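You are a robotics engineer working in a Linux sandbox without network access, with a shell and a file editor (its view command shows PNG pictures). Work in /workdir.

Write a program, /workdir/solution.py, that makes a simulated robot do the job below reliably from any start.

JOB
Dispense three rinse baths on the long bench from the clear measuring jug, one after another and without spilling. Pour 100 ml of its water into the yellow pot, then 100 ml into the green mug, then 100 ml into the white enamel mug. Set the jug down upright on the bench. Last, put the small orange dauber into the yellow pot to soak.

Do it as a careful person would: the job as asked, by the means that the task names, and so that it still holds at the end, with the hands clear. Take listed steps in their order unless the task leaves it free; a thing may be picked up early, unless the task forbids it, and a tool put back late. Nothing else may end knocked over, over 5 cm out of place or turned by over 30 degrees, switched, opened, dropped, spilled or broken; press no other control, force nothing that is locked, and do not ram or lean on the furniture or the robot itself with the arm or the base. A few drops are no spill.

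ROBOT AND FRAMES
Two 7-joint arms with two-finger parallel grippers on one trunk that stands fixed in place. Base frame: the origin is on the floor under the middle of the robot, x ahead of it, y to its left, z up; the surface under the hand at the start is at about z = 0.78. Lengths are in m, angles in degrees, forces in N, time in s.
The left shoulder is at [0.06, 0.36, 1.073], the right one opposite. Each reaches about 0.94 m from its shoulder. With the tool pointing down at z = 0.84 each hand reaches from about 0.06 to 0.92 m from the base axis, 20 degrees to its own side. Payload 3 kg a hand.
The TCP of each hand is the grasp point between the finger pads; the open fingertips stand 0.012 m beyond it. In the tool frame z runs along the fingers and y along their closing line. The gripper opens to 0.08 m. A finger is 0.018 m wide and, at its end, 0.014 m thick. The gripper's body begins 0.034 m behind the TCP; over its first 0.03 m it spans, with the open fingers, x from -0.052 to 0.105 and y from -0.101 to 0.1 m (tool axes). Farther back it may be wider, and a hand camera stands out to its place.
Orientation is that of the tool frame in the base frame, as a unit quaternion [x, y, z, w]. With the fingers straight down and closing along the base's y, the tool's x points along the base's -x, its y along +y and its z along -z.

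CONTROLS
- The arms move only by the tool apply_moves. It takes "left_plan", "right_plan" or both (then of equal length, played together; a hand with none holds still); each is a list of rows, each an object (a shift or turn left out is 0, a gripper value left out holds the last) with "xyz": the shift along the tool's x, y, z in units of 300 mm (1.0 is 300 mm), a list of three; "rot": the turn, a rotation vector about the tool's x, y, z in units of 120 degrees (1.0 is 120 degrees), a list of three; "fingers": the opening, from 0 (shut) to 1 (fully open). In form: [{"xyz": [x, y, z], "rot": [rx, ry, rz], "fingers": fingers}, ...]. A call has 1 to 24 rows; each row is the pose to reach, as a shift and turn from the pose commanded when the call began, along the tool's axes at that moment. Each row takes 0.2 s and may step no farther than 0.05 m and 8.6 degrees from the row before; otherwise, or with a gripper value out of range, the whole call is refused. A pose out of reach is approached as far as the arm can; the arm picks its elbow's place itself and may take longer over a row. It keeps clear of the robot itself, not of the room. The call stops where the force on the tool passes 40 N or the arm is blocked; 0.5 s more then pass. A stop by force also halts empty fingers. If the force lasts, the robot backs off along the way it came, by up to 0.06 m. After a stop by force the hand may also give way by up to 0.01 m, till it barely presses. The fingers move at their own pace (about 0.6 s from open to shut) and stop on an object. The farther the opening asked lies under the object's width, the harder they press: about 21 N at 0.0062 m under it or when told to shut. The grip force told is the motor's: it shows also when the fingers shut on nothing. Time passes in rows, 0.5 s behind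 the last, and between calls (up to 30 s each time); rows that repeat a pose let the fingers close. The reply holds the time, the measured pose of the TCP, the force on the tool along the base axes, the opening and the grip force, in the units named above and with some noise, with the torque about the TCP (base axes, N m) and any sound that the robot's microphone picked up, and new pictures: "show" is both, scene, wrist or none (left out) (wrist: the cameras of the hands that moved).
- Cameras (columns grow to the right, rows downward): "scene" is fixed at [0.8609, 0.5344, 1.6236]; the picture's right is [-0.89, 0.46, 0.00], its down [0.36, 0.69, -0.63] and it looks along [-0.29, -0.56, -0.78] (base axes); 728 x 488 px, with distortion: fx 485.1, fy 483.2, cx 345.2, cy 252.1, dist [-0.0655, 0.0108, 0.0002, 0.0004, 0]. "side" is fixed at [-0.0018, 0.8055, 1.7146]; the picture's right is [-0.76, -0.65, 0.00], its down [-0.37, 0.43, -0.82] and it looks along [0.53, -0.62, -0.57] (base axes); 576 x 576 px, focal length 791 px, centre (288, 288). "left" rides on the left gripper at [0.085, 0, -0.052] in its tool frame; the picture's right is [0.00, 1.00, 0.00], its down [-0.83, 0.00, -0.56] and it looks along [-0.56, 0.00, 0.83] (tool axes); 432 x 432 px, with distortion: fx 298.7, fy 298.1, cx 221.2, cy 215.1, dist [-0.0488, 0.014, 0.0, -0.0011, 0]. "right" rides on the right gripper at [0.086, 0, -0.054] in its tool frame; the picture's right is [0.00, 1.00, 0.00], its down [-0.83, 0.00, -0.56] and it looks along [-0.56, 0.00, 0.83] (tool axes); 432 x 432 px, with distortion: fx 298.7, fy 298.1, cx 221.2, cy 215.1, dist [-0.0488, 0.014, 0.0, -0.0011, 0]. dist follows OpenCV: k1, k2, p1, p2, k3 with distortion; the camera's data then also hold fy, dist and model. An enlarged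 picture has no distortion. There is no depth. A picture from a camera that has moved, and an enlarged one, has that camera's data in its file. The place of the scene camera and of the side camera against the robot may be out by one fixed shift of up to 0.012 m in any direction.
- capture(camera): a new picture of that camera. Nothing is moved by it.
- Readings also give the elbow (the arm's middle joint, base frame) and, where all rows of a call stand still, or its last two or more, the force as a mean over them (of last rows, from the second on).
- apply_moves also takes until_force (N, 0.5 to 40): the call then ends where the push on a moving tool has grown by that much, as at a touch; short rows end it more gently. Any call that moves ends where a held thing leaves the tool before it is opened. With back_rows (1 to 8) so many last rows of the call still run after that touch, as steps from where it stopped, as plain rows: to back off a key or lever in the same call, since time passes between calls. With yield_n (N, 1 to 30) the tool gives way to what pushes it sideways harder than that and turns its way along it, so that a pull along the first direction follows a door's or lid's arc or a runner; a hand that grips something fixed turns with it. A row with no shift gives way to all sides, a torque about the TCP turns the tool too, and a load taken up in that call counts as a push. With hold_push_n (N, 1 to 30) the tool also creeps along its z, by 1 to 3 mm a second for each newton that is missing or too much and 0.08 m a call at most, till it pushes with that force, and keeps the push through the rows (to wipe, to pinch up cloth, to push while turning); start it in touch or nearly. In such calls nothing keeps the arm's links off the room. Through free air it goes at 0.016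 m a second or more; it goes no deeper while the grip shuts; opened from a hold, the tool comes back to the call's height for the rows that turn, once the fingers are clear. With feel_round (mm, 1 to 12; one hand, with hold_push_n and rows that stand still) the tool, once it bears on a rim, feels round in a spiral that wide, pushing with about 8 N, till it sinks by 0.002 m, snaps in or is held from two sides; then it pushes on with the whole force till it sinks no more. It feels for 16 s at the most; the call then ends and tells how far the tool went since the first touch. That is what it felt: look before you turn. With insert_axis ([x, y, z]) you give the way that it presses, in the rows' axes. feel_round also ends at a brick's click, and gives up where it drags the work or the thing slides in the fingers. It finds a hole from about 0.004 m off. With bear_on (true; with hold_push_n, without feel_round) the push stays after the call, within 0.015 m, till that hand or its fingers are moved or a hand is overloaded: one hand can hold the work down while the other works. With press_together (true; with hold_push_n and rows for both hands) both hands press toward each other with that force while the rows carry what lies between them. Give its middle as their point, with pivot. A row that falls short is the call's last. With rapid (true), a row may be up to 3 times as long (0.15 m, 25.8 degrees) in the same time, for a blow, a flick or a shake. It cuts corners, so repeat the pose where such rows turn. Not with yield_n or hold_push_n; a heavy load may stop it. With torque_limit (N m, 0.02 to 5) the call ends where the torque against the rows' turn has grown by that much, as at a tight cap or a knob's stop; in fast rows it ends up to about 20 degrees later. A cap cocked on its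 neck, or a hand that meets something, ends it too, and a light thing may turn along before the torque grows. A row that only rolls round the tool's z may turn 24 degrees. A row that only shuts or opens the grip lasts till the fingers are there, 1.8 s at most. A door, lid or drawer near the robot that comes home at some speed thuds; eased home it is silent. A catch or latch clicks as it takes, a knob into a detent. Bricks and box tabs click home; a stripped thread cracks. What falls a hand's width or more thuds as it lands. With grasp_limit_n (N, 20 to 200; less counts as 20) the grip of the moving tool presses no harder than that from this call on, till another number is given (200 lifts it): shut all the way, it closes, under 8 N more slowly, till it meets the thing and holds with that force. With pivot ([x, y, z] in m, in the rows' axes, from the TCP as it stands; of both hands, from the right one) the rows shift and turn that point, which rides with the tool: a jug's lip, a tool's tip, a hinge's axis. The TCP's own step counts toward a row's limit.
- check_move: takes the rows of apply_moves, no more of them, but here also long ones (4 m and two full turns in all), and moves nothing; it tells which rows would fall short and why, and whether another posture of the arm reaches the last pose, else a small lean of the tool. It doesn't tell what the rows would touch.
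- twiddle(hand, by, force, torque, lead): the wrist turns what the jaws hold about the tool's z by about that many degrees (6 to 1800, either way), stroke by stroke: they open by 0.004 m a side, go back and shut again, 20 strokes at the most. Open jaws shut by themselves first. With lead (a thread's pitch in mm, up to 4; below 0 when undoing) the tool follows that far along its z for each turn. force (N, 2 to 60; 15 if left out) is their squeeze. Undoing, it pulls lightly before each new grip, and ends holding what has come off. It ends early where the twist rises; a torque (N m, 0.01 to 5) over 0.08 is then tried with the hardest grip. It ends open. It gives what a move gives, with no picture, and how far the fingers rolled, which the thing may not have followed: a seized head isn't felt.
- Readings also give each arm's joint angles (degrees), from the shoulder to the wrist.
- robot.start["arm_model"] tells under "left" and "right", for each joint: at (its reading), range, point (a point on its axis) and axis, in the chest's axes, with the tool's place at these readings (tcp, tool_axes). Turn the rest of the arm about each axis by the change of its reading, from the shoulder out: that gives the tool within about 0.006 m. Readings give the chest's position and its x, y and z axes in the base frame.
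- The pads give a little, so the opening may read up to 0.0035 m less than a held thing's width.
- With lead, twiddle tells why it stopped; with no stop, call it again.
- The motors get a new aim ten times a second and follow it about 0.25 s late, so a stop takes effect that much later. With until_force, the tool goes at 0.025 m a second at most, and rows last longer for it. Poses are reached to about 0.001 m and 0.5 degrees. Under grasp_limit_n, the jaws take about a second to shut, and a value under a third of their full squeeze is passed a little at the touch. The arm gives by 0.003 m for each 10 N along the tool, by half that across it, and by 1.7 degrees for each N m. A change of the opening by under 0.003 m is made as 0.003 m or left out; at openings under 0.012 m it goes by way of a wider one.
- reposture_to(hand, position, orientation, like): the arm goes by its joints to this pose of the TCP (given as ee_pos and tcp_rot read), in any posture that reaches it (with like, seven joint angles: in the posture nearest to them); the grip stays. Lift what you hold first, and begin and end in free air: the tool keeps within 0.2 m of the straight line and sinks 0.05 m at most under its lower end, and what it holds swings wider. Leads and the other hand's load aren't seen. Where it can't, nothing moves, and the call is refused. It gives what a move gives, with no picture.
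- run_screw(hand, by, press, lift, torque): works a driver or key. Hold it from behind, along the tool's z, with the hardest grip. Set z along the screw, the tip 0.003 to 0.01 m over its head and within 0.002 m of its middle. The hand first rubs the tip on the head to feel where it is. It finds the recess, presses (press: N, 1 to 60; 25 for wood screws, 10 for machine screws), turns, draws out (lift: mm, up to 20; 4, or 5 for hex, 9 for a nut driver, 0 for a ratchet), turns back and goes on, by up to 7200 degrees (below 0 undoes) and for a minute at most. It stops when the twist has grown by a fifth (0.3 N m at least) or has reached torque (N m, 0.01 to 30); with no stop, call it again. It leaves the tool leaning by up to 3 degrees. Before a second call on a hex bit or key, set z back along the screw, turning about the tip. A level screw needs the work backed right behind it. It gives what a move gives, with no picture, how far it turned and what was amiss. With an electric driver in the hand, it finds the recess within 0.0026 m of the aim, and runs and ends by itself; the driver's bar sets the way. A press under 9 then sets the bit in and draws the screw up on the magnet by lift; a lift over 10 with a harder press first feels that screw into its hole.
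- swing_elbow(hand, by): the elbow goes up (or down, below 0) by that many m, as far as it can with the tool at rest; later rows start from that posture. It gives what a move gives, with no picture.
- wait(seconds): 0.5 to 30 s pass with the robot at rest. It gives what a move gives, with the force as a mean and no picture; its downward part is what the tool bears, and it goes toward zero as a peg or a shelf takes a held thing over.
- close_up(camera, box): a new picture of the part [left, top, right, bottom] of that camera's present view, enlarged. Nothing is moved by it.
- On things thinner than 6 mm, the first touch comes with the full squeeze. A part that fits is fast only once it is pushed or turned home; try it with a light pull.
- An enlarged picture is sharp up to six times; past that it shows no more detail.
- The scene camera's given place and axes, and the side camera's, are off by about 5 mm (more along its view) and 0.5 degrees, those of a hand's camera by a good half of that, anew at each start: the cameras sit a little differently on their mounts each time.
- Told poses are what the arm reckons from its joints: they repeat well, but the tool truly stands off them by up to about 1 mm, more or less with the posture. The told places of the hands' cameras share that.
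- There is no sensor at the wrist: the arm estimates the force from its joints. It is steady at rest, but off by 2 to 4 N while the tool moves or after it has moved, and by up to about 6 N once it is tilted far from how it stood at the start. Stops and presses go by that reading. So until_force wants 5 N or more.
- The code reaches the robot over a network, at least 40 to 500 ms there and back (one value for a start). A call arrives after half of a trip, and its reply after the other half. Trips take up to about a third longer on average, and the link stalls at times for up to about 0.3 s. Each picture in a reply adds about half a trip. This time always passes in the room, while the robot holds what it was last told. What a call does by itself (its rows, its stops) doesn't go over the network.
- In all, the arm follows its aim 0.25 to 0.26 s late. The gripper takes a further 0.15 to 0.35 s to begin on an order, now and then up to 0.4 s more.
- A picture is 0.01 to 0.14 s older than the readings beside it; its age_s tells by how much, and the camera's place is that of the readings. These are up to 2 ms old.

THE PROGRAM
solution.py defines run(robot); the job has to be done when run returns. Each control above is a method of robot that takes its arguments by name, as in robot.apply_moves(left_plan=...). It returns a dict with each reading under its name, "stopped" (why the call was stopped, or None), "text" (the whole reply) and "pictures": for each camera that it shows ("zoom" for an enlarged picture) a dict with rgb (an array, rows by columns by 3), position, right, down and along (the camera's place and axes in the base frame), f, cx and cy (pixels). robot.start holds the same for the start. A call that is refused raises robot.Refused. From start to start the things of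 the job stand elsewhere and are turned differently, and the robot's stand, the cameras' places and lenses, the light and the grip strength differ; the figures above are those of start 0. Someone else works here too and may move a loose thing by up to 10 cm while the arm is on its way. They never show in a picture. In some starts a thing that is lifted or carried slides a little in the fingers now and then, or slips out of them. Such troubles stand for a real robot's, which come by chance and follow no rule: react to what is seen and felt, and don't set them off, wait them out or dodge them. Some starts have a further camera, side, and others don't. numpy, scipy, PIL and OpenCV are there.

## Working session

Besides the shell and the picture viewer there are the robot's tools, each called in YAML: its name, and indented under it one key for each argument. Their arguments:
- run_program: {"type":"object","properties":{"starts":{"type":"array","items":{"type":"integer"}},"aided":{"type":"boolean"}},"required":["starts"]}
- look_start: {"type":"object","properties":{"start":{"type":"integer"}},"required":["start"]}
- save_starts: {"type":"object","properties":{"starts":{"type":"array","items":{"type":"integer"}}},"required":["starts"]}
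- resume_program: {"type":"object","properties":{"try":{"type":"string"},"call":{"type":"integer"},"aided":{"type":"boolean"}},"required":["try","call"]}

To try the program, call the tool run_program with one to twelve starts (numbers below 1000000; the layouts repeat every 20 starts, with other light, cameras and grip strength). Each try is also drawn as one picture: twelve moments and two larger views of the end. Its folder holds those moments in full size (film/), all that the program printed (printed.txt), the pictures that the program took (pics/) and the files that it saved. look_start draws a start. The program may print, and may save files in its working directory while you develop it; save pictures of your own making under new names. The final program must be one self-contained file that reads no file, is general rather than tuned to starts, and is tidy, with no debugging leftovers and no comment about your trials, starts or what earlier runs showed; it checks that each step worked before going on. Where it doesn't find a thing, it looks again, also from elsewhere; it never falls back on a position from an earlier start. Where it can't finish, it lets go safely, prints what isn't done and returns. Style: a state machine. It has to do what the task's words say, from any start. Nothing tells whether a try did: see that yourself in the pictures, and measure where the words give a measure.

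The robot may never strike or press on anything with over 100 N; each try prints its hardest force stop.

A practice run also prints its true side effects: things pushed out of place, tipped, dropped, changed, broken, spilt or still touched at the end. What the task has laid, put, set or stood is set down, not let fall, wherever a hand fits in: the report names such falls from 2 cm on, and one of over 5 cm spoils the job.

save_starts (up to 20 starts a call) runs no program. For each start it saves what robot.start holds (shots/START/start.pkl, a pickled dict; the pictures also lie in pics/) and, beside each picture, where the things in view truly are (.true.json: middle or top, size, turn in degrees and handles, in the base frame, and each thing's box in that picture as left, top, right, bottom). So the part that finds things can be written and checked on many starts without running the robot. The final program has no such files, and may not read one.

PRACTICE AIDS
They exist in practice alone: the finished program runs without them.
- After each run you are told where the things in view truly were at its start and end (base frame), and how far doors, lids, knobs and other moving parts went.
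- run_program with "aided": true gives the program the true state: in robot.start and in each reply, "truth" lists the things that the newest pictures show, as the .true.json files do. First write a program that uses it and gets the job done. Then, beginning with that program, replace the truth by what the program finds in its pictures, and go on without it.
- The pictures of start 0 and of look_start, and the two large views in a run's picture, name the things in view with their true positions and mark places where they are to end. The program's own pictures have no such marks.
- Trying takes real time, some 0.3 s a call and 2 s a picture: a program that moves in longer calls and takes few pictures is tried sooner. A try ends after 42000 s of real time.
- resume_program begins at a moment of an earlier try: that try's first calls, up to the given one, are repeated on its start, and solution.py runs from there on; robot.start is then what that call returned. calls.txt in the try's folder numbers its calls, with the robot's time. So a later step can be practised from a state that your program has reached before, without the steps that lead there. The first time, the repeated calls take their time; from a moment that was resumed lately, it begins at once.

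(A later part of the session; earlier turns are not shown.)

run_program:
  starts: [1,2,3,4,6,7,8,9]
  aided: true

```text
start 1: the program ran to its end; ended at 273 s after 200 calls; force stops 0; side effects: none; picture: runs/016_start1/film.png
truly, at the start (base frame, m): measuring jug middle [0.738, 0.084, 0.852], turned -1.0 degrees; yellow pot middle [0.484, -0.199, 0.83], turned -54.0 degrees; mug middle [0.667, -0.092, 0.827], turned 124.0 degrees; enamel mug middle [0.554, 0.148, 0.82], turned -51.0 degrees; long bench top top [0.56, -0.05, 0.78], turned 180.0 degrees; mask dauber middle [0.472, -0.102, 0.807], turned 120.0 degrees; power board middle [0.64, -0.58, 0.813], turned -87.0 degrees
truly, at the end (base frame, m): measuring jug middle [0.661, 0.053, 0.852], turned -151.0 degrees; yellow pot middle [0.484, -0.2, 0.83], turned -54.0 degrees; mug middle [0.667, -0.092, 0.827], turned 124.0 degrees; enamel mug middle [0.554, 0.148, 0.82], turned -51.0 degrees; long bench top top [0.56, -0.05, 0.78], turned 180.0 degrees; mask dauber middle [0.496, -0.193, 0.813], turned 85.0 degrees

start 2: the program ran to its end; ended at 175 s after 91 calls; force stops 0; side effects: jug tipped; spilled 418 ml or g; something was spilt; picture: runs/016_start2/film.png
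truly, at the start (base frame, m): measuring jug middle [0.83, -0.098, 0.852], turned -13.0 degrees; yellow pot middle [0.582, -0.29, 0.83], turned -175.0 degrees; mug middle [0.694, 0.084, 0.827], turned -3.0 degrees; enamel mug middle [0.511, 0.071, 0.82], turned -64.0 degrees; long bench top top [0.66, 0.0, 0.78], turned -180.0 degrees; mask dauber middle [0.577, -0.098, 0.807], turned -80.0 degrees; power board middle [0.74, -0.53, 0.813], turned -87.0 degrees
truly, at the end (base frame, m): measuring jug middle [0.579, -0.033, 0.839], turned 161.0 degrees; yellow pot middle [0.582, -0.29, 0.83], turned -175.0 degrees; mug middle [0.695, 0.085, 0.827], turned -3.0 degrees; enamel mug middle [0.51, 0.071, 0.82], turned -64.0 degrees; long bench top top [0.66, 0.0, 0.78], turned -180.0 degrees; mask dauber middle [0.56, -0.16, 0.791], turned -3.0 degrees
SET_DOWN: the jug does not show where it was set down
SURVEY: cannot find the jug

start 3: the program ran to its end; ended at 462 s after 238 calls; force stops 0; side effects: none; picture: runs/016_start3/film.png
truly, at the start (base frame, m): measuring jug middle [0.724, 0.238, 0.852], turned 15.0 degrees; yellow pot middle [0.68, -0.04, 0.83], turned -2.0 degrees; mug middle [0.45, -0.107, 0.827], turned 166.0 degrees; enamel mug middle [0.463, 0.24, 0.82], turned -141.0 degrees; long bench top top [0.61, 0.05, 0.78], turned -180.0 degrees; mask dauber middle [0.723, 0.054, 0.807], turned -32.0 degrees
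truly, at the end (base frame, m): measuring jug middle [0.724, 0.238, 0.852], turned 15.0 degrees; yellow pot middle [0.68, -0.04, 0.83], turned -2.0 degrees; mug middle [0.45, -0.107, 0.827], turned 166.0 degrees; enamel mug middle [0.463, 0.24, 0.82], turned -141.0 degrees; long bench top top [0.61, 0.05, 0.78], turned -180.0 degrees; mask dauber middle [0.723, 0.054, 0.807], turned -32.0 degrees
TAKE_JUG: things have moved near the jug
TAKE_JUG: things have moved near the jug
TAKE_JUG: things have moved near the jug
TAKE_JUG: things have moved near the jug
TAKE_JUG: things have moved near the jug
TAKE_JUG: things have moved near the jug
TAKE_JUG: things have moved near the jug
TAKE_JUG: things have moved near the jug
TAKE_JUG: things have moved near the jug
TAKE_JUG: things have moved near the jug

start 4: the program ran to its end; ended at 590 s after 288 calls; force stops 0; side effects: none; picture: runs/016_start4/film.png
truly, at the start (base frame, m): measuring jug middle [0.798, -0.02, 0.852], turned -10.0 degrees; yellow pot middle [0.666, -0.167, 0.83], turned 103.0 degrees; mug middle [0.507, 0.031, 0.827], turned -15.0 degrees; enamel mug middle [0.685, 0.198, 0.82], turned 176.0 degrees; long bench top top [0.66, 0.0, 0.78], turned 180.0 degrees; mask dauber middle [0.57, -0.172, 0.807], turned 146.0 degrees
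truly, at the end (base frame, m): measuring jug middle [0.798, -0.02, 0.852], turned -10.0 degrees; yellow pot middle [0.666, -0.167, 0.83], turned 103.0 degrees; mug middle [0.507, 0.031, 0.827], turned -15.0 degrees; enamel mug middle [0.685, 0.198, 0.82], turned 176.0 degrees; long bench top top [0.66, 0.0, 0.78], turned 180.0 degrees; mask dauber middle [0.57, -0.172, 0.807], turned 146.0 degrees
FETCH_JUG: things have moved near the jug
FETCH_JUG: things have moved near the jug
FETCH_JUG: things have moved near the jug
FETCH_JUG: things have moved near the jug
FETCH_JUG: things have moved near the jug
FETCH_JUG: things have moved near the jug
FETCH_JUG: things have moved near the jug
FETCH_JUG: things have moved near the jug
FETCH_JUG: things have moved near the jug
FETCH_JUG: things have moved near the jug

start 6: the program ran to its end; ended at 280 s after 166 calls; force stops 0; side effects: none; picture: runs/016_start6/film.png
truly, at the start (base frame, m): measuring jug middle [0.75, 0.101, 0.852], turned 151.0 degrees; yellow pot middle [0.623, -0.196, 0.83], turned 120.0 degrees; mug middle [0.499, -0.037, 0.827], turned 87.0 degrees; enamel mug middle [0.539, 0.184, 0.82], turned 35.0 degrees; long bench top top [0.66, 0.0, 0.78], turned 180.0 degrees; mask dauber middle [0.633, -0.039, 0.807], turned -9.0 degrees; power board middle [0.74, -0.53, 0.813], turned -87.0 degrees
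truly, at the end (base frame, m): measuring jug middle [0.748, 0.134, 0.852], turned 89.0 degrees; yellow pot middle [0.625, -0.197, 0.83], turned 122.0 degrees; mug middle [0.499, -0.037, 0.827], turned 87.0 degrees; enamel mug middle [0.539, 0.184, 0.82], turned 35.0 degrees; long bench top top [0.66, 0.0, 0.78], turned 180.0 degrees; mask dauber middle [0.639, -0.207, 0.811], turned -17.0 degrees

start 7: the program ran to its end; ended at 227 s after 144 calls; force stops 0; side effects: none; picture: runs/016_start7/film.png
truly, at the start (base frame, m): measuring jug middle [0.78, -0.026, 0.852], turned -137.0 degrees; yellow pot middle [0.569, -0.182, 0.83], turned -106.0 degrees; mug middle [0.568, 0.027, 0.827], turned 68.0 degrees; enamel mug middle [0.58, 0.207, 0.82], turned -76.0 degrees; long bench top top [0.66, 0.05, 0.78], turned -180.0 degrees; mask dauber middle [0.622, -0.078, 0.807], turned -51.0 degrees; power board middle [0.74, -0.48, 0.813], turned -87.0 degrees
truly, at the end (base frame, m): measuring jug middle [0.771, 0.016, 0.852], turned -118.0 degrees; yellow pot middle [0.571, -0.177, 0.83], turned -104.0 degrees; mug middle [0.568, 0.027, 0.827], turned 68.0 degrees; enamel mug middle [0.58, 0.207, 0.82], turned -76.0 degrees; long bench top top [0.66, 0.05, 0.78], turned -180.0 degrees; mask dauber middle [0.567, -0.193, 0.811], turned -66.0 degrees

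start 8: the program ran to its end; ended at 713 s after 366 calls; force stops 0; side effects: none; picture: runs/016_start8/film.png
truly, at the start (base frame, m): measuring jug middle [0.817, 0.266, 0.852], turned 68.0 degrees; yellow pot middle [0.656, -0.202, 0.83], turned -12.0 degrees; mug middle [0.833, 0.066, 0.827], turned -56.0 degrees; enamel mug middle [0.567, 0.212, 0.82], turned 147.0 degrees; long bench top top [0.66, 0.05, 0.78], turned 180.0 degrees; mask dauber middle [0.703, -0.053, 0.807], turned 158.0 degrees
truly, at the end (base frame, m): measuring jug middle [0.563, 0.029, 0.852], turned 178.0 degrees; yellow pot middle [0.656, -0.202, 0.83], turned -12.0 degrees; mug middle [0.833, 0.066, 0.827], turned -56.0 degrees; enamel mug middle [0.567, 0.212, 0.82], turned 147.0 degrees; long bench top top [0.66, 0.05, 0.78], turned 180.0 degrees; mask dauber middle [0.703, -0.053, 0.807], turned 158.0 degrees
TAKE_JUG: things have moved near the jug
TAKE_JUG: things have moved near the jug
TAKE_JUG: things have moved near the jug
TAKE_JUG: things have moved near the jug
TAKE_JUG: things have moved near the jug
TAKE_JUG: things have moved near the jug
TAKE_JUG: things have moved near the jug
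TAKE_JUG: things have moved near the jug
TAKE_JUG: things have moved near the jug
TAKE_JUG: things have moved near the jug

start 9: the program ran to its end; ended at 276 s after 175 calls; force stops 0; side effects: none; picture: runs/016_start9/film.png
truly, at the start (base frame, m): measuring jug middle [0.812, 0.105, 0.852], turned 33.0 degrees; yellow pot middle [0.758, -0.224, 0.83], turned -48.0 degrees; mug middle [0.51, -0.069, 0.827], turned 174.0 degrees; enamel mug middle [0.55, 0.208, 0.82], turned -127.0 degrees; long bench top top [0.66, 0.05, 0.78], turned -180.0 degrees; mask dauber middle [0.836, -0.105, 0.807], turned -155.0 degrees
truly, at the end (base frame, m): measuring jug middle [0.697, 0.047, 0.852], turned -92.0 degrees; yellow pot middle [0.758, -0.223, 0.83], turned -48.0 degrees; mug middle [0.51, -0.069, 0.827], turned 174.0 degrees; enamel mug middle [0.55, 0.208, 0.82], turned -127.0 degrees; long bench top top [0.66, 0.05, 0.78], turned -180.0 degrees; mask dauber middle [0.749, -0.223, 0.811], turned -175.0 degrees
```

```bash
cd /workdir; cut -c1-260 runs/016_start2/log.txt | head -30; for s in 3 4 8; do echo "--- $s"; grep -E "look|TRUTH|SLID|gauge |==" runs/016_start$s/log.txt | grep -v -E "recover|survey" | head -$([ $s = 8 ] && echo 26 || echo 7) | cut -c1-200; done; for s in 1 6 7 9; do echo "--- $s"; grep -E "TRUTH|SLID|gauge [0-9]|!!|END|check_move|REFUSED" runs/016_start$s/log.txt | cut -c1-220; done
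```

```text
[0 0s] == survey
[18 44s] == take_jug
[18 44s] == fetch_jug
[23 53s] look r z 1.049 o 0.0384 yel:3 gre:1 ena:1 jug:1 dau:1
[27 58s] look r z 0.954 o 0.0384 yel:3 gre:1 ena:1 jug:1 dau:1
[36 77s] == set_down
[42 89s] look r z 1.029 o 0.0038 yel?:3 gre:1 ena:1 dau:1
[43 93s] SLID measuring jug [ 11.3 -58.9  50.9] -> [ 11.1 -67.2  39.7] tilt 6 z [0.825, 0.989] o 0.0065
[44 95s] TRUTH-MOVED mask dauber [0.577, -0.099, 0.807] -80.0 -> [0.568, -0.114, 0.807] -80.0 tilt 1 tcp dist [[0.72, 0.72], [0.16, 0.15]]
[44 95s] apply_moves real 7 robot 1.8 stopped in row 4 (right hand): the force on the tool changed by as much as was asked; the commanded pose now lies on the row's line, as far along as the tool got ["stopped in row 4 (right hand): the force on the tool chang
[45 97s] SLID measuring jug [ 11.1 -67.2  39.7] -> [ 12.  -57.2  41.6] tilt 10 z [0.816, 0.991] o 0.0362
[47 101s] TRUTH-MOVED mask dauber [0.568, -0.114, 0.807] -80.0 -> [0.56, -0.16, 0.791] -3.0 tilt 91 tcp dist [[0.73, 0.73], [0.16, 0.29]]
[47 101s] apply_moves real 146 robot 2.9 None 
[48 103s] wait real 69 robot 1.4 None 
[50 103s] look r z 1.086 o 0.0362 yel:3 gre:1 ena:1 jug?:54 dau:36
[50 103s] !! Stopped the jug does not show where it was set down
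[50 103s] == recover
[51 106s] apply_moves real 43 robot 2.7 None 
[55 113s] apply_moves real 56 robot 5.1 None 
[55 113s] == survey
[57 118s] apply_moves real 55 robot 4.5 None 
[58 122s] apply_moves real 42 robot 4.2 None 
[60 126s] apply_moves real 45 robot 4.6 None 
[61 130s] apply_moves real 44 robot 4.1 None 
[91 175s] !! Failure cannot find the jug
[91 175s] == give_up
[91 175s] END real 1444
--- 3
[18 38s] == take_jug
[22 46s] look l z 1.047 o 0.0799 yel:2 gre:2 ena:1 jug:1 dau:50
[42 86s] == take_jug
[46 92s] look l z 1.047 o 0.0799 yel:2 gre:2 ena:2 jug:1 dau:51
[66 133s] == take_jug
[70 139s] look l z 1.046 o 0.0799 yel:1 gre:2 ena:1 jug:1 dau:50
[90 179s] == take_jug
--- 4
[18 42s] == take_jug
[18 42s] == fetch_jug
[23 51s] look r z 1.049 o 0.0384 yel:3 gre:4 ena:1 jug:1 dau:2
[27 56s] look r z 0.955 o 0.0384 yel:3 gre:4 ena:1 jug:0 dau:52
[47 104s] == take_jug
[47 104s] == fetch_jug
[52 111s] look r z 1.049 o 0.0384 yel:3 gre:5 ena:1 jug:1 dau:1
--- 8
[18 41s] == take_jug
[18 41s] == fetch_jug
[23 50s] look l z 1.048 o 0.0385 yel:1 gre:0 ena:2 jug:2 dau:1
[27 54s] look l z 0.954 o 0.0385 yel:1 gre:1 ena:2 jug:2 dau:1
[36 71s] == set_down
[42 80s] look l z 1.029 o 0.0041 yel:1 gre:1 ena?:2 dau:1
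[45 88s] SLID measuring jug [10.7 59.6 51.2] -> [12.1 55.9 53.6] tilt 0 z [0.78, 0.925] o 0.034
[50 93s] look l z 1.056 o 0.0340 yel:1 gre:1 ena:2 jug:1 dau:1
[50 93s] == take_jug
[56 106s] look r z 1.046 o 0.0799 yel:1 gre:1 ena:2 jug:1 dau:1
[60 110s] look r z 0.950 o 0.0799 yel?:1 gre:1 ena:2 jug:1 dau:1
[69 128s] == gauge
[74 134s] gauge 374.3 dose 75.7 d [-0.9  0.4 -0.1] [ 0.32  0.53 -0.33] tilt 0.3 true 2 ref [-0.02  0.24 -0.  ] offsets [0.]
[74 134s] == pour
[79 141s] look r z 1.026 o 0.0477 yel?:1 gre:1 ena:2 dau:1
[83 148s] look r z 1.003 o 0.0477 yel:1 gre:1 ena:2 dau:1
[86 156s] == gauge
[91 161s] gauge 429.2 dose -55.0 d [ 0.9  0.  -1.3] [-0.13  3.56 -0.18] tilt 3.3 true 2 ref [-0.02  0.24 -0.  ] offsets [0.]
[91 161s] == pour
[91 161s] == set_down
[96 168s] look r z 1.025 o 0.0477 yel?:1 gre:1 ena:2 dau:1
[104 180s] look r z 1.046 o 0.0781 yel:1 gre:1 ena:2 jug:1 dau:1
[104 180s] == take_jug
[110 193s] look l z 1.045 o 0.0799 yel:1 gre:1 ena:2 jug:2 dau:1
[114 197s] look l z 0.950 o 0.0799 yel:1 gre:1 ena:259 jug:1 dau:2
[134 244s] == take_jug
--- 1
[65 109s] TRUTH-MOVED measuring jug [0.44, 0.025, 0.852] 179.0 -> [0.437, 0.025, 0.853] 179.0 tilt 0 tcp dist [[0.57, 0.57], [0.08, 0.08]]
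[74 120s] gauge 365.2 dose 84.8 d [-0.5 -0.2 -1.1] [ 0.23  0.2  -0.31] tilt 0.1 true 0 ref [-0.18  0.08 -0.  ] offsets [0.]
[106 152s] gauge 366.5 dose -1.3 d [-0.2  0.2 -1.2] [ 0.17  0.37 -0.41] tilt 0.2 true 0 ref [-0.18  0.08 -0.  ] offsets [0.]
[128 177s] gauge 369.9 dose -3.4 d [-0.3  0.3 -1.2] [ 0.04  0.55 -0.5 ] tilt 0.4 true 0 ref [-0.18  0.08 -0.  ] offsets [0.]
[143 203s] SLID measuring jug [  0.1 -62.9  44.3] -> [  0.9 -60.8  48.9] tilt 2 z [0.904, 1.055] o 0.0478
[147 209s] gauge 324.2 dose 45.7 d [-0.3 -0.1 -1.7] [ 0.68  1.26 -0.51] tilt 1.0 true 2 ref [-0.18  0.08 -0.  ] offsets [0.]
[191 262s] SLID mask dauber [-8.2 -2.  24.5] -> [-28.9  -4.7  51.3] tilt 24 z [0.782, 0.844] o 0.025
[200 273s] END real 1378
--- 6
[41 84s] gauge 387.4 dose 62.6 d [-0.8  0.2 -2.4] [-1.1   0.08  1.62] tilt 1.0 true 0 ref [-0.1  0.1 -0. ] offsets [0.]
[44 94s] SLID measuring jug [ -0.5 -62.7  45. ] -> [ -0.1 -60.6  49.5] tilt 3 z [0.902, 1.057] o 0.0479
[60 121s] gauge 385.0 dose 2.4 d [-1.   0.3 -3.2] [-0.56  2.78  0.2 ] tilt 2.6 true 3 ref [-0.1  0.1 -0. ] offsets [0.]
[82 155s] gauge 386.7 dose -1.7 d [-0.7  1.2 -5.3] [ 0.17  4.16 -1.75] tilt 1.7 true 1 ref [-0.1  0.1 -0. ] offsets [0.]
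[119 198s] gauge 385.9 dose 0.8 d [-1.2  0.9 -4.9] [ 0.15  4.1  -1.77] tilt 0.4 true 1 ref [-0.1  0.1 -0. ] offsets [0.]
[121 202s] SLID measuring jug [ -0.1 -60.6  49.5] -> [ -1.  -59.2  52.7] tilt 0 z [0.909, 1.055] o 0.0475
[158 265s] SLID mask dauber [ 1.2  0.4 24.4] -> [ 0.1  2.8 56.4] tilt 0 z [0.784, 0.838] o 0.0245
[166 280s] END real 1290
--- 7
[40 71s] gauge 394.2 dose 55.8 d [-0.4 -1.9 -2.6] [ 2.05  0.86 -1.6 ] tilt 2.0 true 1 ref [0.09 0.09 0.  ] offsets [0.]
[46 81s] TRUTH-MOVED yellow pot [0.569, -0.182, 0.83] -106.0 -> [0.567, -0.178, 0.83] -106.0 tilt 0 tcp dist [[0.77, 0.77], [0.25, 0.2]]
[57 94s] gauge 383.5 dose 10.7 d [-0.5 -1.8 -2.8] [ 2.34  0.74 -1.62] tilt 0.5 true 2 ref [0.09 0.09 0.  ] offsets [0.]
[74 117s] gauge 393.5 dose -10.0 d [-0.9  1.5 -1.1] [ 0.77  0.84 -1.96] tilt 1.6 true 2 ref [0.09 0.09 0.  ] offsets [0.]
[92 146s] gauge 392.7 dose 0.8 d [-0.9  1.3 -0.8] [ 0.96  0.93 -1.94] tilt 0.4 true 0 ref [0.09 0.09 0.  ] offsets [0.]
[134 211s] TRUTH-MOVED yellow pot [0.568, -0.178, 0.83] -106.0 -> [0.571, -0.177, 0.83] -104.0 tilt 0 tcp dist [[0.04, 0.04], [0.53, 0.53]]
[134 211s] SLID mask dauber [-4.7  0.1 24.6] -> [-16.4   0.7  55.3] tilt 0 z [0.784, 0.838] o 0.0258
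[144 227s] END real 934
--- 9
[45 84s] SLID measuring jug [11.4 59.8 51.6] -> [10.8 56.1 52.8] tilt 0 z [0.78, 0.925] o 0.0338
[74 126s] gauge 352.8 dose 97.2 d [-0.9 -3.2 -2. ] [1.87 1.03 1.69] tilt 2.2 true 3 ref [-0.15 -0.07  0.  ] offsets [0.]
[92 154s] gauge 346.7 dose 6.2 d [-0.5 -3.  -2.8] [1.85 1.63 2.11] tilt 0.6 true 2 ref [-0.15 -0.07  0.  ] offsets [0.]
[109 178s] gauge 344.0 dose 2.7 d [-0.6 -3.  -3. ] [2.03 2.17 2.25] tilt 0.6 true 2 ref [-0.15 -0.07  0.  ] offsets [0.]
[126 205s] gauge 358.1 dose -14.1 d [-1.  -2.8 -3.3] [1.6  2.21 2.28] tilt 0.5 true 2 ref [-0.15 -0.07  0.  ] offsets [0.]
[165 261s] SLID mask dauber [-2.6  0.5 25.1] -> [-8.3  0.1 56.3] tilt 0 z [0.784, 0.838] o 0.0252
[175 276s] END real 1508
```

View /workdir/runs/016_start2/film.png

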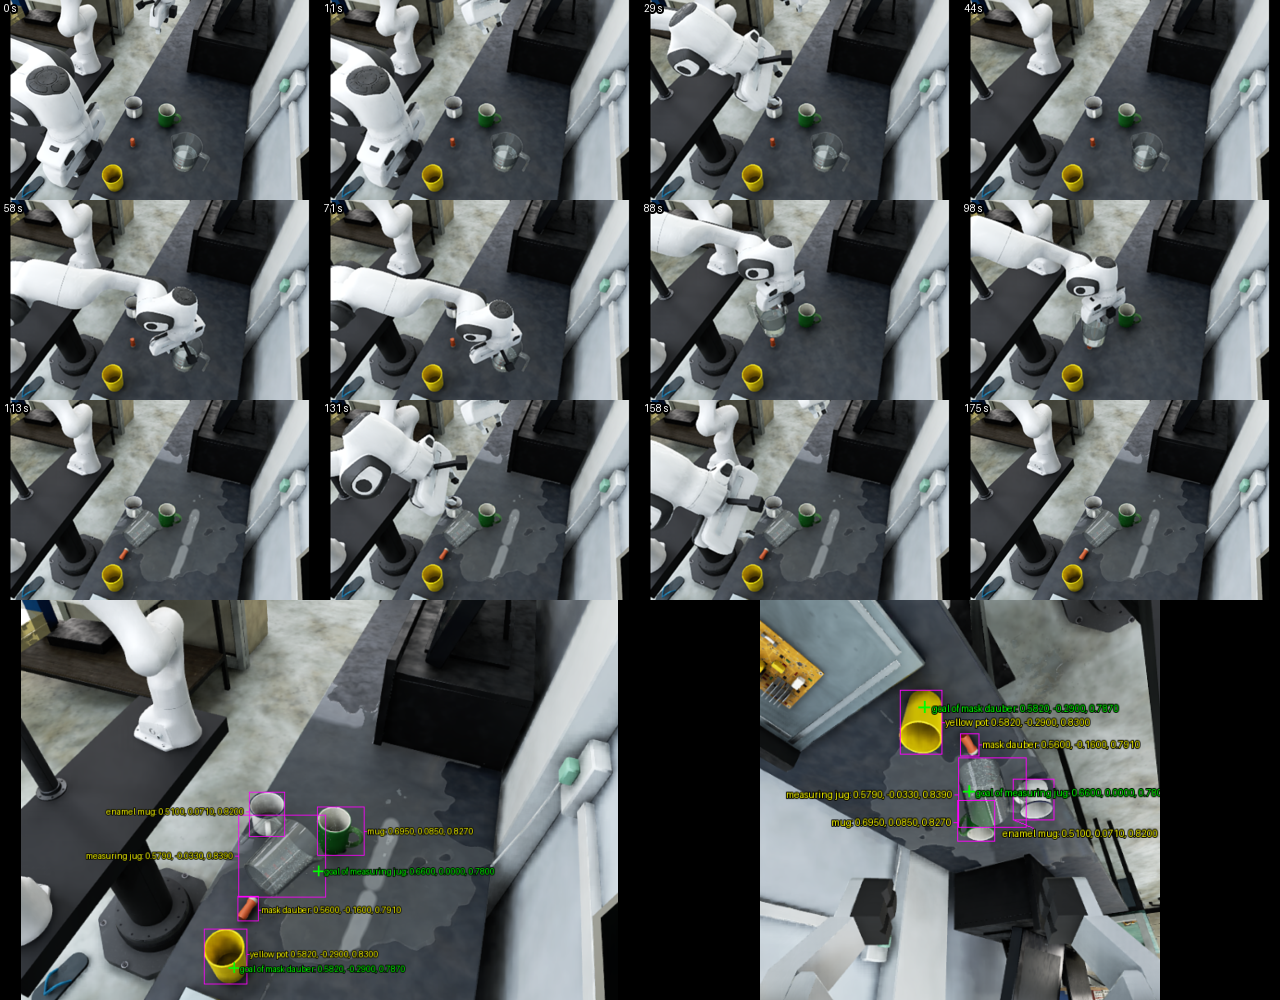

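```bash
cd /workdir; ls; ls dev src runs; wc -l src/*; cat src/s1_geometry.py src/s2_shapes.py src/s3_view.py
```

```text
dev
pics
runs
shots
solution.py
src
start0
dev:
_flag.py
build.py
ctlfit.py
data.py
e1.py
e2.py
e3.py
e4.py
e5.py
e6.py
e7.py
e8.py
ed.py
fing.py
fing2.py
fingshape.py
fit0.py
fitall.py
fitcups.py
fitjug.py
jugfit.npy
lib0.py
m.png
m2.png
mk.sh
mont.py
ortho.py
rect.py
rect2.py
scene0.png
scene1.png
scene2.png
scene3.png
scene4.png
summ.py
t_bench.py
t_box.py
t_col.py
t_dbg.py
t_find.py
t_find2.py
t_handle.py
t_held.py
t_plan.py
t_show.py
t_tri.py
util.py
wrap.py

runs:
002_start0
003_start0
004_start0
005_start0
006_start0
007_start0
008_start12
009_start12
009_start5
010_start12
010_start5
011_start20
011_start21
011_start22
011_start23
011_start24
011_start26
011_start27
011_start28
011_start29
012_start30
012_start31
012_start33
012_start34
012_start35
012_start36
012_start37
012_start38
012_start39
014_start0
015_start0
016_start1
016_start2
016_start3
016_start4
016_start6
016_start7
016_start8
016_start9

src:
s1_geometry.py
s2_shapes.py
s3_view.py
s4_find.py
s5_arm.py
s6_pour.py
s7_eyes.py
s8_job.py
  104 src/s1_geometry.py
  161 src/s2_shapes.py
  153 src/s3_view.py
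  242 src/s4_find.py
  190 src/s5_arm.py
  153 src/s6_pour.py
   70 src/s7_eyes.py
  349 src/s8_job.py
 1422 total
"""Pour three 100 ml rinse baths from the measuring jug, set the jug down and soak the dauber.

The things are found by fitting their outlines to the camera pictures. The jug is held from above,
across handle and wall. A dose is set by how far the jug is tipped, and checked by its water level.
Lengths are in m, volumes in ml and angles in degrees; poses are 4 x 4 matrices in the base frame.
"""
import copy
import itertools
from dataclasses import dataclass
from enum import Enum, auto

import cv2
import numpy as np
from scipy.ndimage import gaussian_filter1d, maximum_filter
from scipy.optimize import brentq
from scipy.spatial.transform import Rotation

BENCH_Z = 0.78
BENCH_DEPTH = 0.60
SIDES = {'left': 1, 'right': -1}
UP = np.array([0.0, 0.0, 1.0])


class Failure(Exception):
    """The job cannot go on."""


# ---------------------------------------------------------------- geometry

def shift(x=0.0, y=0.0, z=0.0):
    pose = np.eye(4)
    pose[:3, 3] = x, y, z
    return pose


def turn(x=0.0, y=0.0, z=0.0):
    """The turn by a rotation vector."""
    pose = np.eye(4)
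    pose[:3, :3] = Rotation.from_rotvec([x, y, z], degrees=True).as_matrix()
    return pose


def nudge(six):
    """A shift (the first three numbers) and a turn (the last three) as one pose."""
    return shift(*six[:3]) @ turn(*six[3:6])


def framed(origin, x, y, z):
    pose = shift(*origin)
    pose[:3, :3] = Rotation.from_matrix(np.stack([x, y, z], 1)).as_matrix()
    return pose


def inverse(pose):
    return np.linalg.inv(pose)


def carried(pose, points):
    """Points given in the frame of a pose (or of a stack of poses), in the outer frame."""
    return points @ np.swapaxes(pose[..., :3, :3], -1, -2) + pose[..., None, :3, 3]


def rotation_vector(pose):
    return Rotation.from_matrix(pose[..., :3, :3]).as_rotvec(degrees=True)


def heading(pose):
    """The compass direction of a pose's x axis."""
    return np.degrees(np.arctan2(pose[..., 1, 0], pose[..., 0, 0]))


def tilt(pose):
    """The angle between a pose's z axis and the vertical."""
    return np.degrees(np.arccos(np.clip(pose[..., 2, 2], -1, 1)))


def wrapped(angle):
    return (angle + 180) % 360 - 180


def apart(pose, other):
    return np.linalg.norm(pose[..., :3, 3] - other[..., :3, 3], axis=-1)


def unit(vector):
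    return vector / np.linalg.norm(vector, axis=-1, keepdims=True)


def ring(radius, height, angles):
    """Points round the z axis; the arguments broadcast."""
    angles = np.radians(angles)
    return np.stack(np.broadcast_arrays(radius * np.cos(angles), radius * np.sin(angles), height), -1).reshape(-1, 3)


def lattice(xs, ys, zs):
    return np.array(list(itertools.product(xs, ys, zs)), float)


def standing(x, y, yaw=0.0, height=0.0):
    """The pose of an upright thing, that high over the bench."""
    return shift(x, y, BENCH_Z + height) @ turn(z=yaw)


FINGERS_DOWN = turn(y=180)
from s1_geometry import *  # BUILD-DROP


# ---------------------------------------------------------------- the things and the hand

@dataclass(frozen=True)
class Cup:
    name: str
    height: float
    rim: float          # outer radius at the top
    mouth: float        # inner radius at the top
    foot: float         # outer radius at the bench
    seam: tuple         # radius and height of the line round the top where its shade changes
    handle: float       # how far the handle stands out from the axis

    def __str__(self):
        return self.name


POT = Cup('yellow pot', 0.100, 0.0380, 0.0350, 0.0334, (0.0365, 0.1000), 0.0)
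MUG = Cup('green mug', 0.095, 0.0399, 0.0365, 0.0380, (0.0384, 0.0944), 0.080)
ENAMEL = Cup('enamel mug', 0.080, 0.0450, 0.0400, 0.0408, (0.0416, 0.0765), 0.076)
CUPS = (POT, MUG, ENAMEL)
JUG, DAUBER = 'jug', 'dauber'
THINGS = (*CUPS, JUG, DAUBER)

# The jug's frame lies in the middle of its bottom, with x toward the spout.
JUG_HEIGHT, JUG_FLOOR, JUG_RIM = 0.1446, 0.0044, 0.0587
SPOUT_OUT, SPOUT_WIDTH, SPOUT_FOOT = 0.0116, 12.3, 0.115
HANDLE_BAR = np.linspace([-0.0938, 0, 0.04], [-0.096, 0, 0.112], 12)
HANDLE_TOP = np.linspace([-0.064, 0, 0.1342], [-0.082, 0, 0.1345], 8)
LIP = np.array([JUG_RIM + SPOUT_OUT, 0.0, JUG_HEIGHT])


def jug_outer(height):
    return 0.04995 + 0.0663 * height


def jug_inner(height):
    return 0.0481 + 0.0637 * height


def spout(height, angles):
    """How far the spout bulges from the wall."""
    rise = np.clip((height - SPOUT_FOOT) / (JUG_HEIGHT - SPOUT_FOOT), 0, 1)
    return SPOUT_OUT * rise * np.exp(-0.5 * (wrapped(angles) / SPOUT_WIDTH) ** 2)


def jug_hull():
    """Points on the outside of the jug, closest along the side that it pours from."""
    def wall(heights, angles):
        return ring(jug_outer(heights[:, None]) + spout(heights[:, None], angles), heights[:, None], angles)
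    return np.vstack([wall(np.linspace(0, JUG_HEIGHT, 5), np.arange(20, 341, 20)),
                      wall(np.linspace(0, JUG_HEIGHT, 19), np.zeros(1)),
                      lattice([-0.101], [-0.01, 0.01], [0.022, 0.08, 0.135])])


JUG_HULL = jug_hull()
JUG_SLICES = np.linspace(JUG_FLOOR, JUG_HEIGHT, 1403)


def volume_below(level):
    """The water in the upright jug when it stands that high."""
    low, high = jug_inner(JUG_FLOOR), jug_inner(level)
    return 1e6 * np.pi * (level - JUG_FLOOR) * (low * low + low * high + high * high) / 3


def level_of(volume):
    return np.interp(volume, volume_below(JUG_SLICES), JUG_SLICES)


def volume_at_brim(tilts):
    """The water that just reaches the lip of the jug at each tilt."""
    radii = jug_inner(JUG_SLICES)
    shore = LIP[0] + (JUG_SLICES - LIP[2]) / np.tan(np.radians(tilts))[:, None]
    wet = np.arccos(np.clip(shore / radii, -1, 1))
    return 1e6 * (radii ** 2 * (wet - np.sin(wet) * np.cos(wet))).mean(1) * (JUG_HEIGHT - JUG_FLOOR)


BRIM_TILTS = np.arange(81, 5, -0.5)
BRIM_VOLUMES = volume_at_brim(BRIM_TILTS)


def brim_tilt(volume):
    return np.interp(volume, BRIM_VOLUMES, BRIM_TILTS)


# The dauber's frame lies in the middle of its foot; the profile gives radius and height.
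DAUBER_PROFILE = np.array([[0.0105, 0.0], [0.0115, 0.007], [0.009, 0.018], [0.0105, 0.046], [0.0075, 0.053]])
DAUBER_HULL = ring(DAUBER_PROFILE[:, :1], DAUBER_PROFILE[:, 1:], np.arange(0, 360, 30))

MAX_OPENING = 0.08
CAMERA = framed([0.0862, 0, -0.0535], [0, 1, 0], [-0.8266, 0, -0.5628], [-0.5628, 0, 0.8266])


def hand_hull(opening=MAX_OPENING):
    """Points on the outside of the fingers, the palm and what is mounted on it, in the tool frame."""
    depths = np.arange(0.012, -0.033, -0.002)
    backs = opening / 2 + np.interp(-depths, [0.005, 0.02], [0.0132, 0.024])
    fingers = [[x, sign * y, z] for y, z in zip(backs, depths) for sign in (1, -1) for x in (-0.009, 0.009)]
    across, narrow = np.linspace(-0.1, 0.1, 11), np.linspace(-0.022, 0.022, 3)
    palm = [lattice([-x, x], across, [z]) for x, z in ((0.015, -0.033), (0.029, -0.047), (0.032, -0.09))]
    mounted = [lattice([x], narrow, [z]) for x, z in ((-0.053, -0.042), (-0.053, -0.083), (-0.04, -0.042),
                                                      (0.069, -0.058), (0.088, -0.044), (0.113, -0.072))]
    return np.vstack([fingers, *palm, *mounted])


HAND_HULL = hand_hull()


# ---------------------------------------------------------------- what must not be touched

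class Room:
    """The furniture as boxes, and the things that stand on the bench as upright cylinders."""

    def __init__(self, bench_edge):
        self.edge = bench_edge
        self.middle = bench_edge + 0.2
        self.things = {}
        wall = bench_edge + BENCH_DEPTH
        self.boxes = np.array([
            [[wall - 0.03, -2, 0], [3, 2, 3]],                        # the wall and what hangs on it
            [[bench_edge + 0.17, 0.44, 0], [3, 2, 1.02]],             # the case on the left
            [[bench_edge + 0.26, 0.46, 0], [3, 2, 3]],                # the screen on that case
            [[bench_edge, -2, 0], [3, -0.31, BENCH_Z + 0.04]],        # the tray on the right
            [[-1, -2, 0], [0.18, 2, 1.0]]])                           # the robot's own mount

    def cylinders(self, without=()):
        """x, y, radius and top of each."""
        rows = []
        for thing, pose in self.things.items():
            if thing in without:
                continue
            if thing == JUG:
                parts = [(0, 0, 0.06, JUG_HEIGHT), (0.055, 0, 0.017, JUG_HEIGHT), (-0.083, 0, 0.021, JUG_HEIGHT)]
            elif thing == DAUBER:
                parts = [(0, z, 0.013, 0.012 + 0.042 * pose[2, 2] + pose[2, 3] - BENCH_Z) for z in (0.01, 0.043)]
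            else:
                parts = [(0, 0, thing.rim, thing.height)]
                parts += [(x, 0, 0.012, thing.height - 0.004) for x in np.arange(thing.handle - 0.012, 0.04, -0.015)]
            rows += [(*(pose @ [x, 0, z, 1])[:2], radius, BENCH_Z + top) for x, z, radius, top in parts]
        return rows

    def gap(self, points, without=()):
        """How far each point stays from the furniture and the things (the bench top aside)."""
        x, y, z = np.moveaxis(points.astype(np.float32), -1, 0)
        gap = np.full(x.shape, np.inf, np.float32)
        for low, high in self.boxes.tolist():
            outside = [np.maximum(a - value, value - b) for value, a, b in zip((x, y, z), low, high)]
            gap = np.minimum(gap, np.maximum(np.maximum(outside[0], outside[1]), outside[2]))
        for cx, cy, radius, top in self.cylinders(without):
            gap = np.minimum(gap, np.maximum(np.hypot(x - cx, y - cy) - radius, z - top))
        return gap

    def lift(self, points, margin):
        """How far each set of the jug's points has to rise to clear the bench and the other things."""
        x, y, z = np.moveaxis(points, -1, 0)
        floor = np.full(z.shape, BENCH_Z + 0.01)
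        for cx, cy, radius, top in self.cylinders(without=(JUG,)):
            floor = np.where(np.hypot(x - cx, y - cy) < radius + margin, np.maximum(floor, top), floor)
        return (floor + margin - z).max(-1)
from s1_geometry import *  # BUILD-DROP


# ---------------------------------------------------------------- pictures

COLOURS = {     # the range of hues, the least saturation and the least brightness
    'yellow': (34, 68, 0.55, 14), 'green': (85, 165, 0.33, 14), 'orange': (4, 28, 0.45, 60)}


class View:
    """A picture and the camera that took it; `mount` corrects the camera's told pose."""

    def __init__(self, picture, mount=np.eye(4), camera=None):
        self.rgb, self.camera = picture['rgb'], camera
        self.told = framed(picture['position'], picture['right'], picture['down'], picture['along'])
        self.pose = self.told @ mount
        self.focal = np.array([picture['f'], picture.get('fy', picture['f'])])
        self.centre = np.array([picture['cx'], picture['cy']])
        self.distortion = np.zeros(5) if picture.get('dist') is None else picture['dist']
        self.size = np.array(self.rgb.shape[1::-1])
        self.tone = cv2.GaussianBlur(np.log(self.rgb.astype(np.float32) + 25), (0, 0), 0.7)

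    @property
    def eye(self):
        return self.pose[:3, 3]

    def pixels(self, points):
        local = (points - self.eye) @ self.pose[:3, :3]
        flat = np.clip(local[..., :2] / np.maximum(local[..., 2:], 1e-3), -1.5, 1.5)
        x, y = flat[..., 0], flat[..., 1]
        k1, k2, p1, p2, k3 = self.distortion
        r2 = x * x + y * y
        radial = 1 + r2 * (k1 + r2 * (k2 + r2 * k3))
        bent = np.stack([x * radial + 2 * p1 * x * y + p2 * (r2 + 2 * x * x),
                         y * radial + 2 * p2 * x * y + p1 * (r2 + 2 * y * y)], -1)
        return bent * self.focal + self.centre

    def shows(self, pixels):
        return ((pixels > 2) & (pixels < self.size - 3)).all(-1)

    def scale(self, point):
        """Pixels for each metre at that point."""
        return self.focal[0] / max((point - self.eye) @ self.pose[:3, 2], 0.02)

    def spot(self, pixel, height):
        """The point that high over the bench which is seen at a pixel."""
        aim = np.asarray(pixel, float)
        for _ in range(4):
            ray = self.pose[:3, :3] @ [*(aim - self.centre) / self.focal, 1]
            aim = aim + pixel - self.pixels(self.eye + ray)
        return self.eye + ray * (BENCH_Z + height - self.eye[2]) / min(ray[2], -1e-3)

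    def coloured(self, name):
        """1 for each pixel that has that colour, else 0."""
        blurred = cv2.GaussianBlur(self.rgb.astype(np.float32), (0, 0), 0.7)
        hue, saturation, value = cv2.split(cv2.cvtColor(blurred, cv2.COLOR_RGB2HSV))
        if name == 'pale':
            return ((saturation < 0.3) & (value > 60)).astype(np.float32)
        low, high, rich, bright = COLOURS[name]
        return ((hue > low) & (hue < high) & (saturation > rich) & (value > bright)).astype(np.float32)

    def plan(self, image, xs, ys, height):
        """An image of this view laid on a level plane (rows along x), and where that is in view."""
        pixels = self.pixels(np.stack(np.broadcast_arrays(xs[:, None], ys, BENCH_Z + height), -1))
        return sampled(image, pixels), self.shows(pixels)


def sampled(image, pixels):
    pixels = pixels.astype(np.float32)
    return cv2.remap(image, pixels[..., 0], pixels[..., 1], cv2.INTER_LINEAR, borderMode=cv2.BORDER_REPLICATE)


def edge_offsets(view, points, ridge, width):
    """Look across a curve for an edge (or a thin bright ridge) within about that width.

    Gives the curve's normals in the picture, how far along them the edge lies, how sure that is,
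    and the width, all in pixels.
    """
    pixels = view.pixels(points)
    along = np.gradient(pixels, axis=0)
    along /= np.linalg.norm(along, axis=1, keepdims=True) + 1e-9
    normals = along[:, ::-1] * [-1, 1]
    scale = view.scale(points.mean(0))
    spread = max(width * scale, 0.8)
    offsets = np.arange(-int(3 * spread + 6), int(3 * spread + 6) + 0.1, 0.5)
    across = pixels[:, None] + normals[:, None] * offsets[:, None]
    profile = sum(sampled(view.tone, across + k * along[:, None]) for k in (-2, 0, 2)) / 3
    if ridge:
        blur = 2 * max(0.0008 * scale, 0.8)
        strength = np.maximum(-gaussian_filter1d(profile.mean(2), blur, axis=1, order=2) * blur ** 2, 0) ** 2
    else:
        strength = ((gaussian_filter1d(profile, 1.5, axis=1, order=1) * 1.5) ** 2).sum(2)
    weights = strength / (strength.max(1, keepdims=True) + 0.02 ** 2) * np.exp(-0.5 * (offsets / spread) ** 2)
    found = (weights * offsets).sum(1) / (weights.sum(1) + 1e-9)
    return normals, found, weights.max(1) * view.shows(pixels), spread


def fit_edges(views, model, guess, doubt, widths):
    """Fit the numbers of a model to the edges in the views, within ever narrower widths.

    `model(numbers, view)` lists curves as (points, is a ridge); `doubt` tells how far each number may
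    be off the guess. Gives the numbers and, for each view, how well each curve lies on an edge (0 to 1).
    """
    guess, doubt = np.asarray(guess, float), np.asarray(doubt, float)
    numbers = guess.copy()
    for width in widths:
        normal, pull, support = np.diag(doubt ** -2), (guess - numbers) / doubt ** 2, []
        for view in views:
            curves = model(numbers, view)
            varied = [model(numbers + change, view) for change in np.diag(doubt * 1e-3)]
            support.append([])
            for k, (points, ridge) in enumerate(curves):
                normals, found, sure, spread = edge_offsets(view, points, ridge, width)
                moves = view.pixels(np.stack([other[k][0] for other in varied])) - view.pixels(points)
                slopes = (moves * normals).sum(2) / (doubt * 1e-3)[:, None]
                normal += slopes * sure @ slopes.T / spread ** 2
                pull += slopes @ (sure * found) / spread ** 2
                support[-1].append(sure.sum() / max(view.shows(view.pixels(points)).sum(), 5))
        numbers = numbers + np.linalg.solve(normal, pull)
    return numbers, np.array(support)


def calibrate(picture, tool):
    """The error in a hand camera's mount, from where it sees the edges of the open fingers."""
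    view, steps = View(picture), np.linspace(0, 1, 10)
    edges = [lattice([0.0104], [sign * 0.0485], 0.012 * steps - 0.0039) for sign in (1, -1)]
    edges += [lattice(0.014 * steps - 0.0054, [sign * 0.0475], [-0.0059]) for sign in (1, -1)]
    points = np.vstack(edges)
    outward = np.sign(points) * [0, 0.0012, 0]
    shifts = lattice(np.arange(-9, 10), np.arange(-9, 10), np.arange(-13.5, 14, 1.5)) / 1000
    outside, inside = (sampled(view.tone.mean(2), view.pixels(
        carried(tool, points + side * outward) - (shifts @ view.told[:3, :3].T)[:, None])) for side in (1, -1))
    rough = shifts[np.clip(outside - inside, -1, 0.7).mean(1).argmax()]

    def model(six, _):
        return [(carried(view.told @ inverse(view.told @ nudge(six)) @ tool, edge), False) for edge in edges]

    six, _ = fit_edges([view], model, [*rough, 0, 0, 0], [0.003] * 3 + [0.005, 0.005, 0.17],
                       [0.0007, 0.0005, 0.0003, 0.0003, 0.0002])
    return nudge(six)


def find_bench(views):
    """The x of the bench's near edge: the bench is a dark band between the floor and the wall."""
    xs, ys = np.arange(0.1, 1.3, 0.004), np.arange(-0.3, 0.4, 0.01)
    depth = round(BENCH_DEPTH / 0.004)
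    score = 0
    for view in views:
        tone, shown = view.plan(view.tone.mean(2), xs, ys, 0.0)
        rise = np.clip(np.roll(tone, -3, 0) - np.roll(tone, 3, 0), -0.6, 0.6)
        rise = (rise * (np.roll(shown, -3, 0) & np.roll(shown, 3, 0))).mean(1)
        score = score + rise[depth:] - rise[:-depth]
    return xs[np.argmax(gaussian_filter1d(score, 2))]
```

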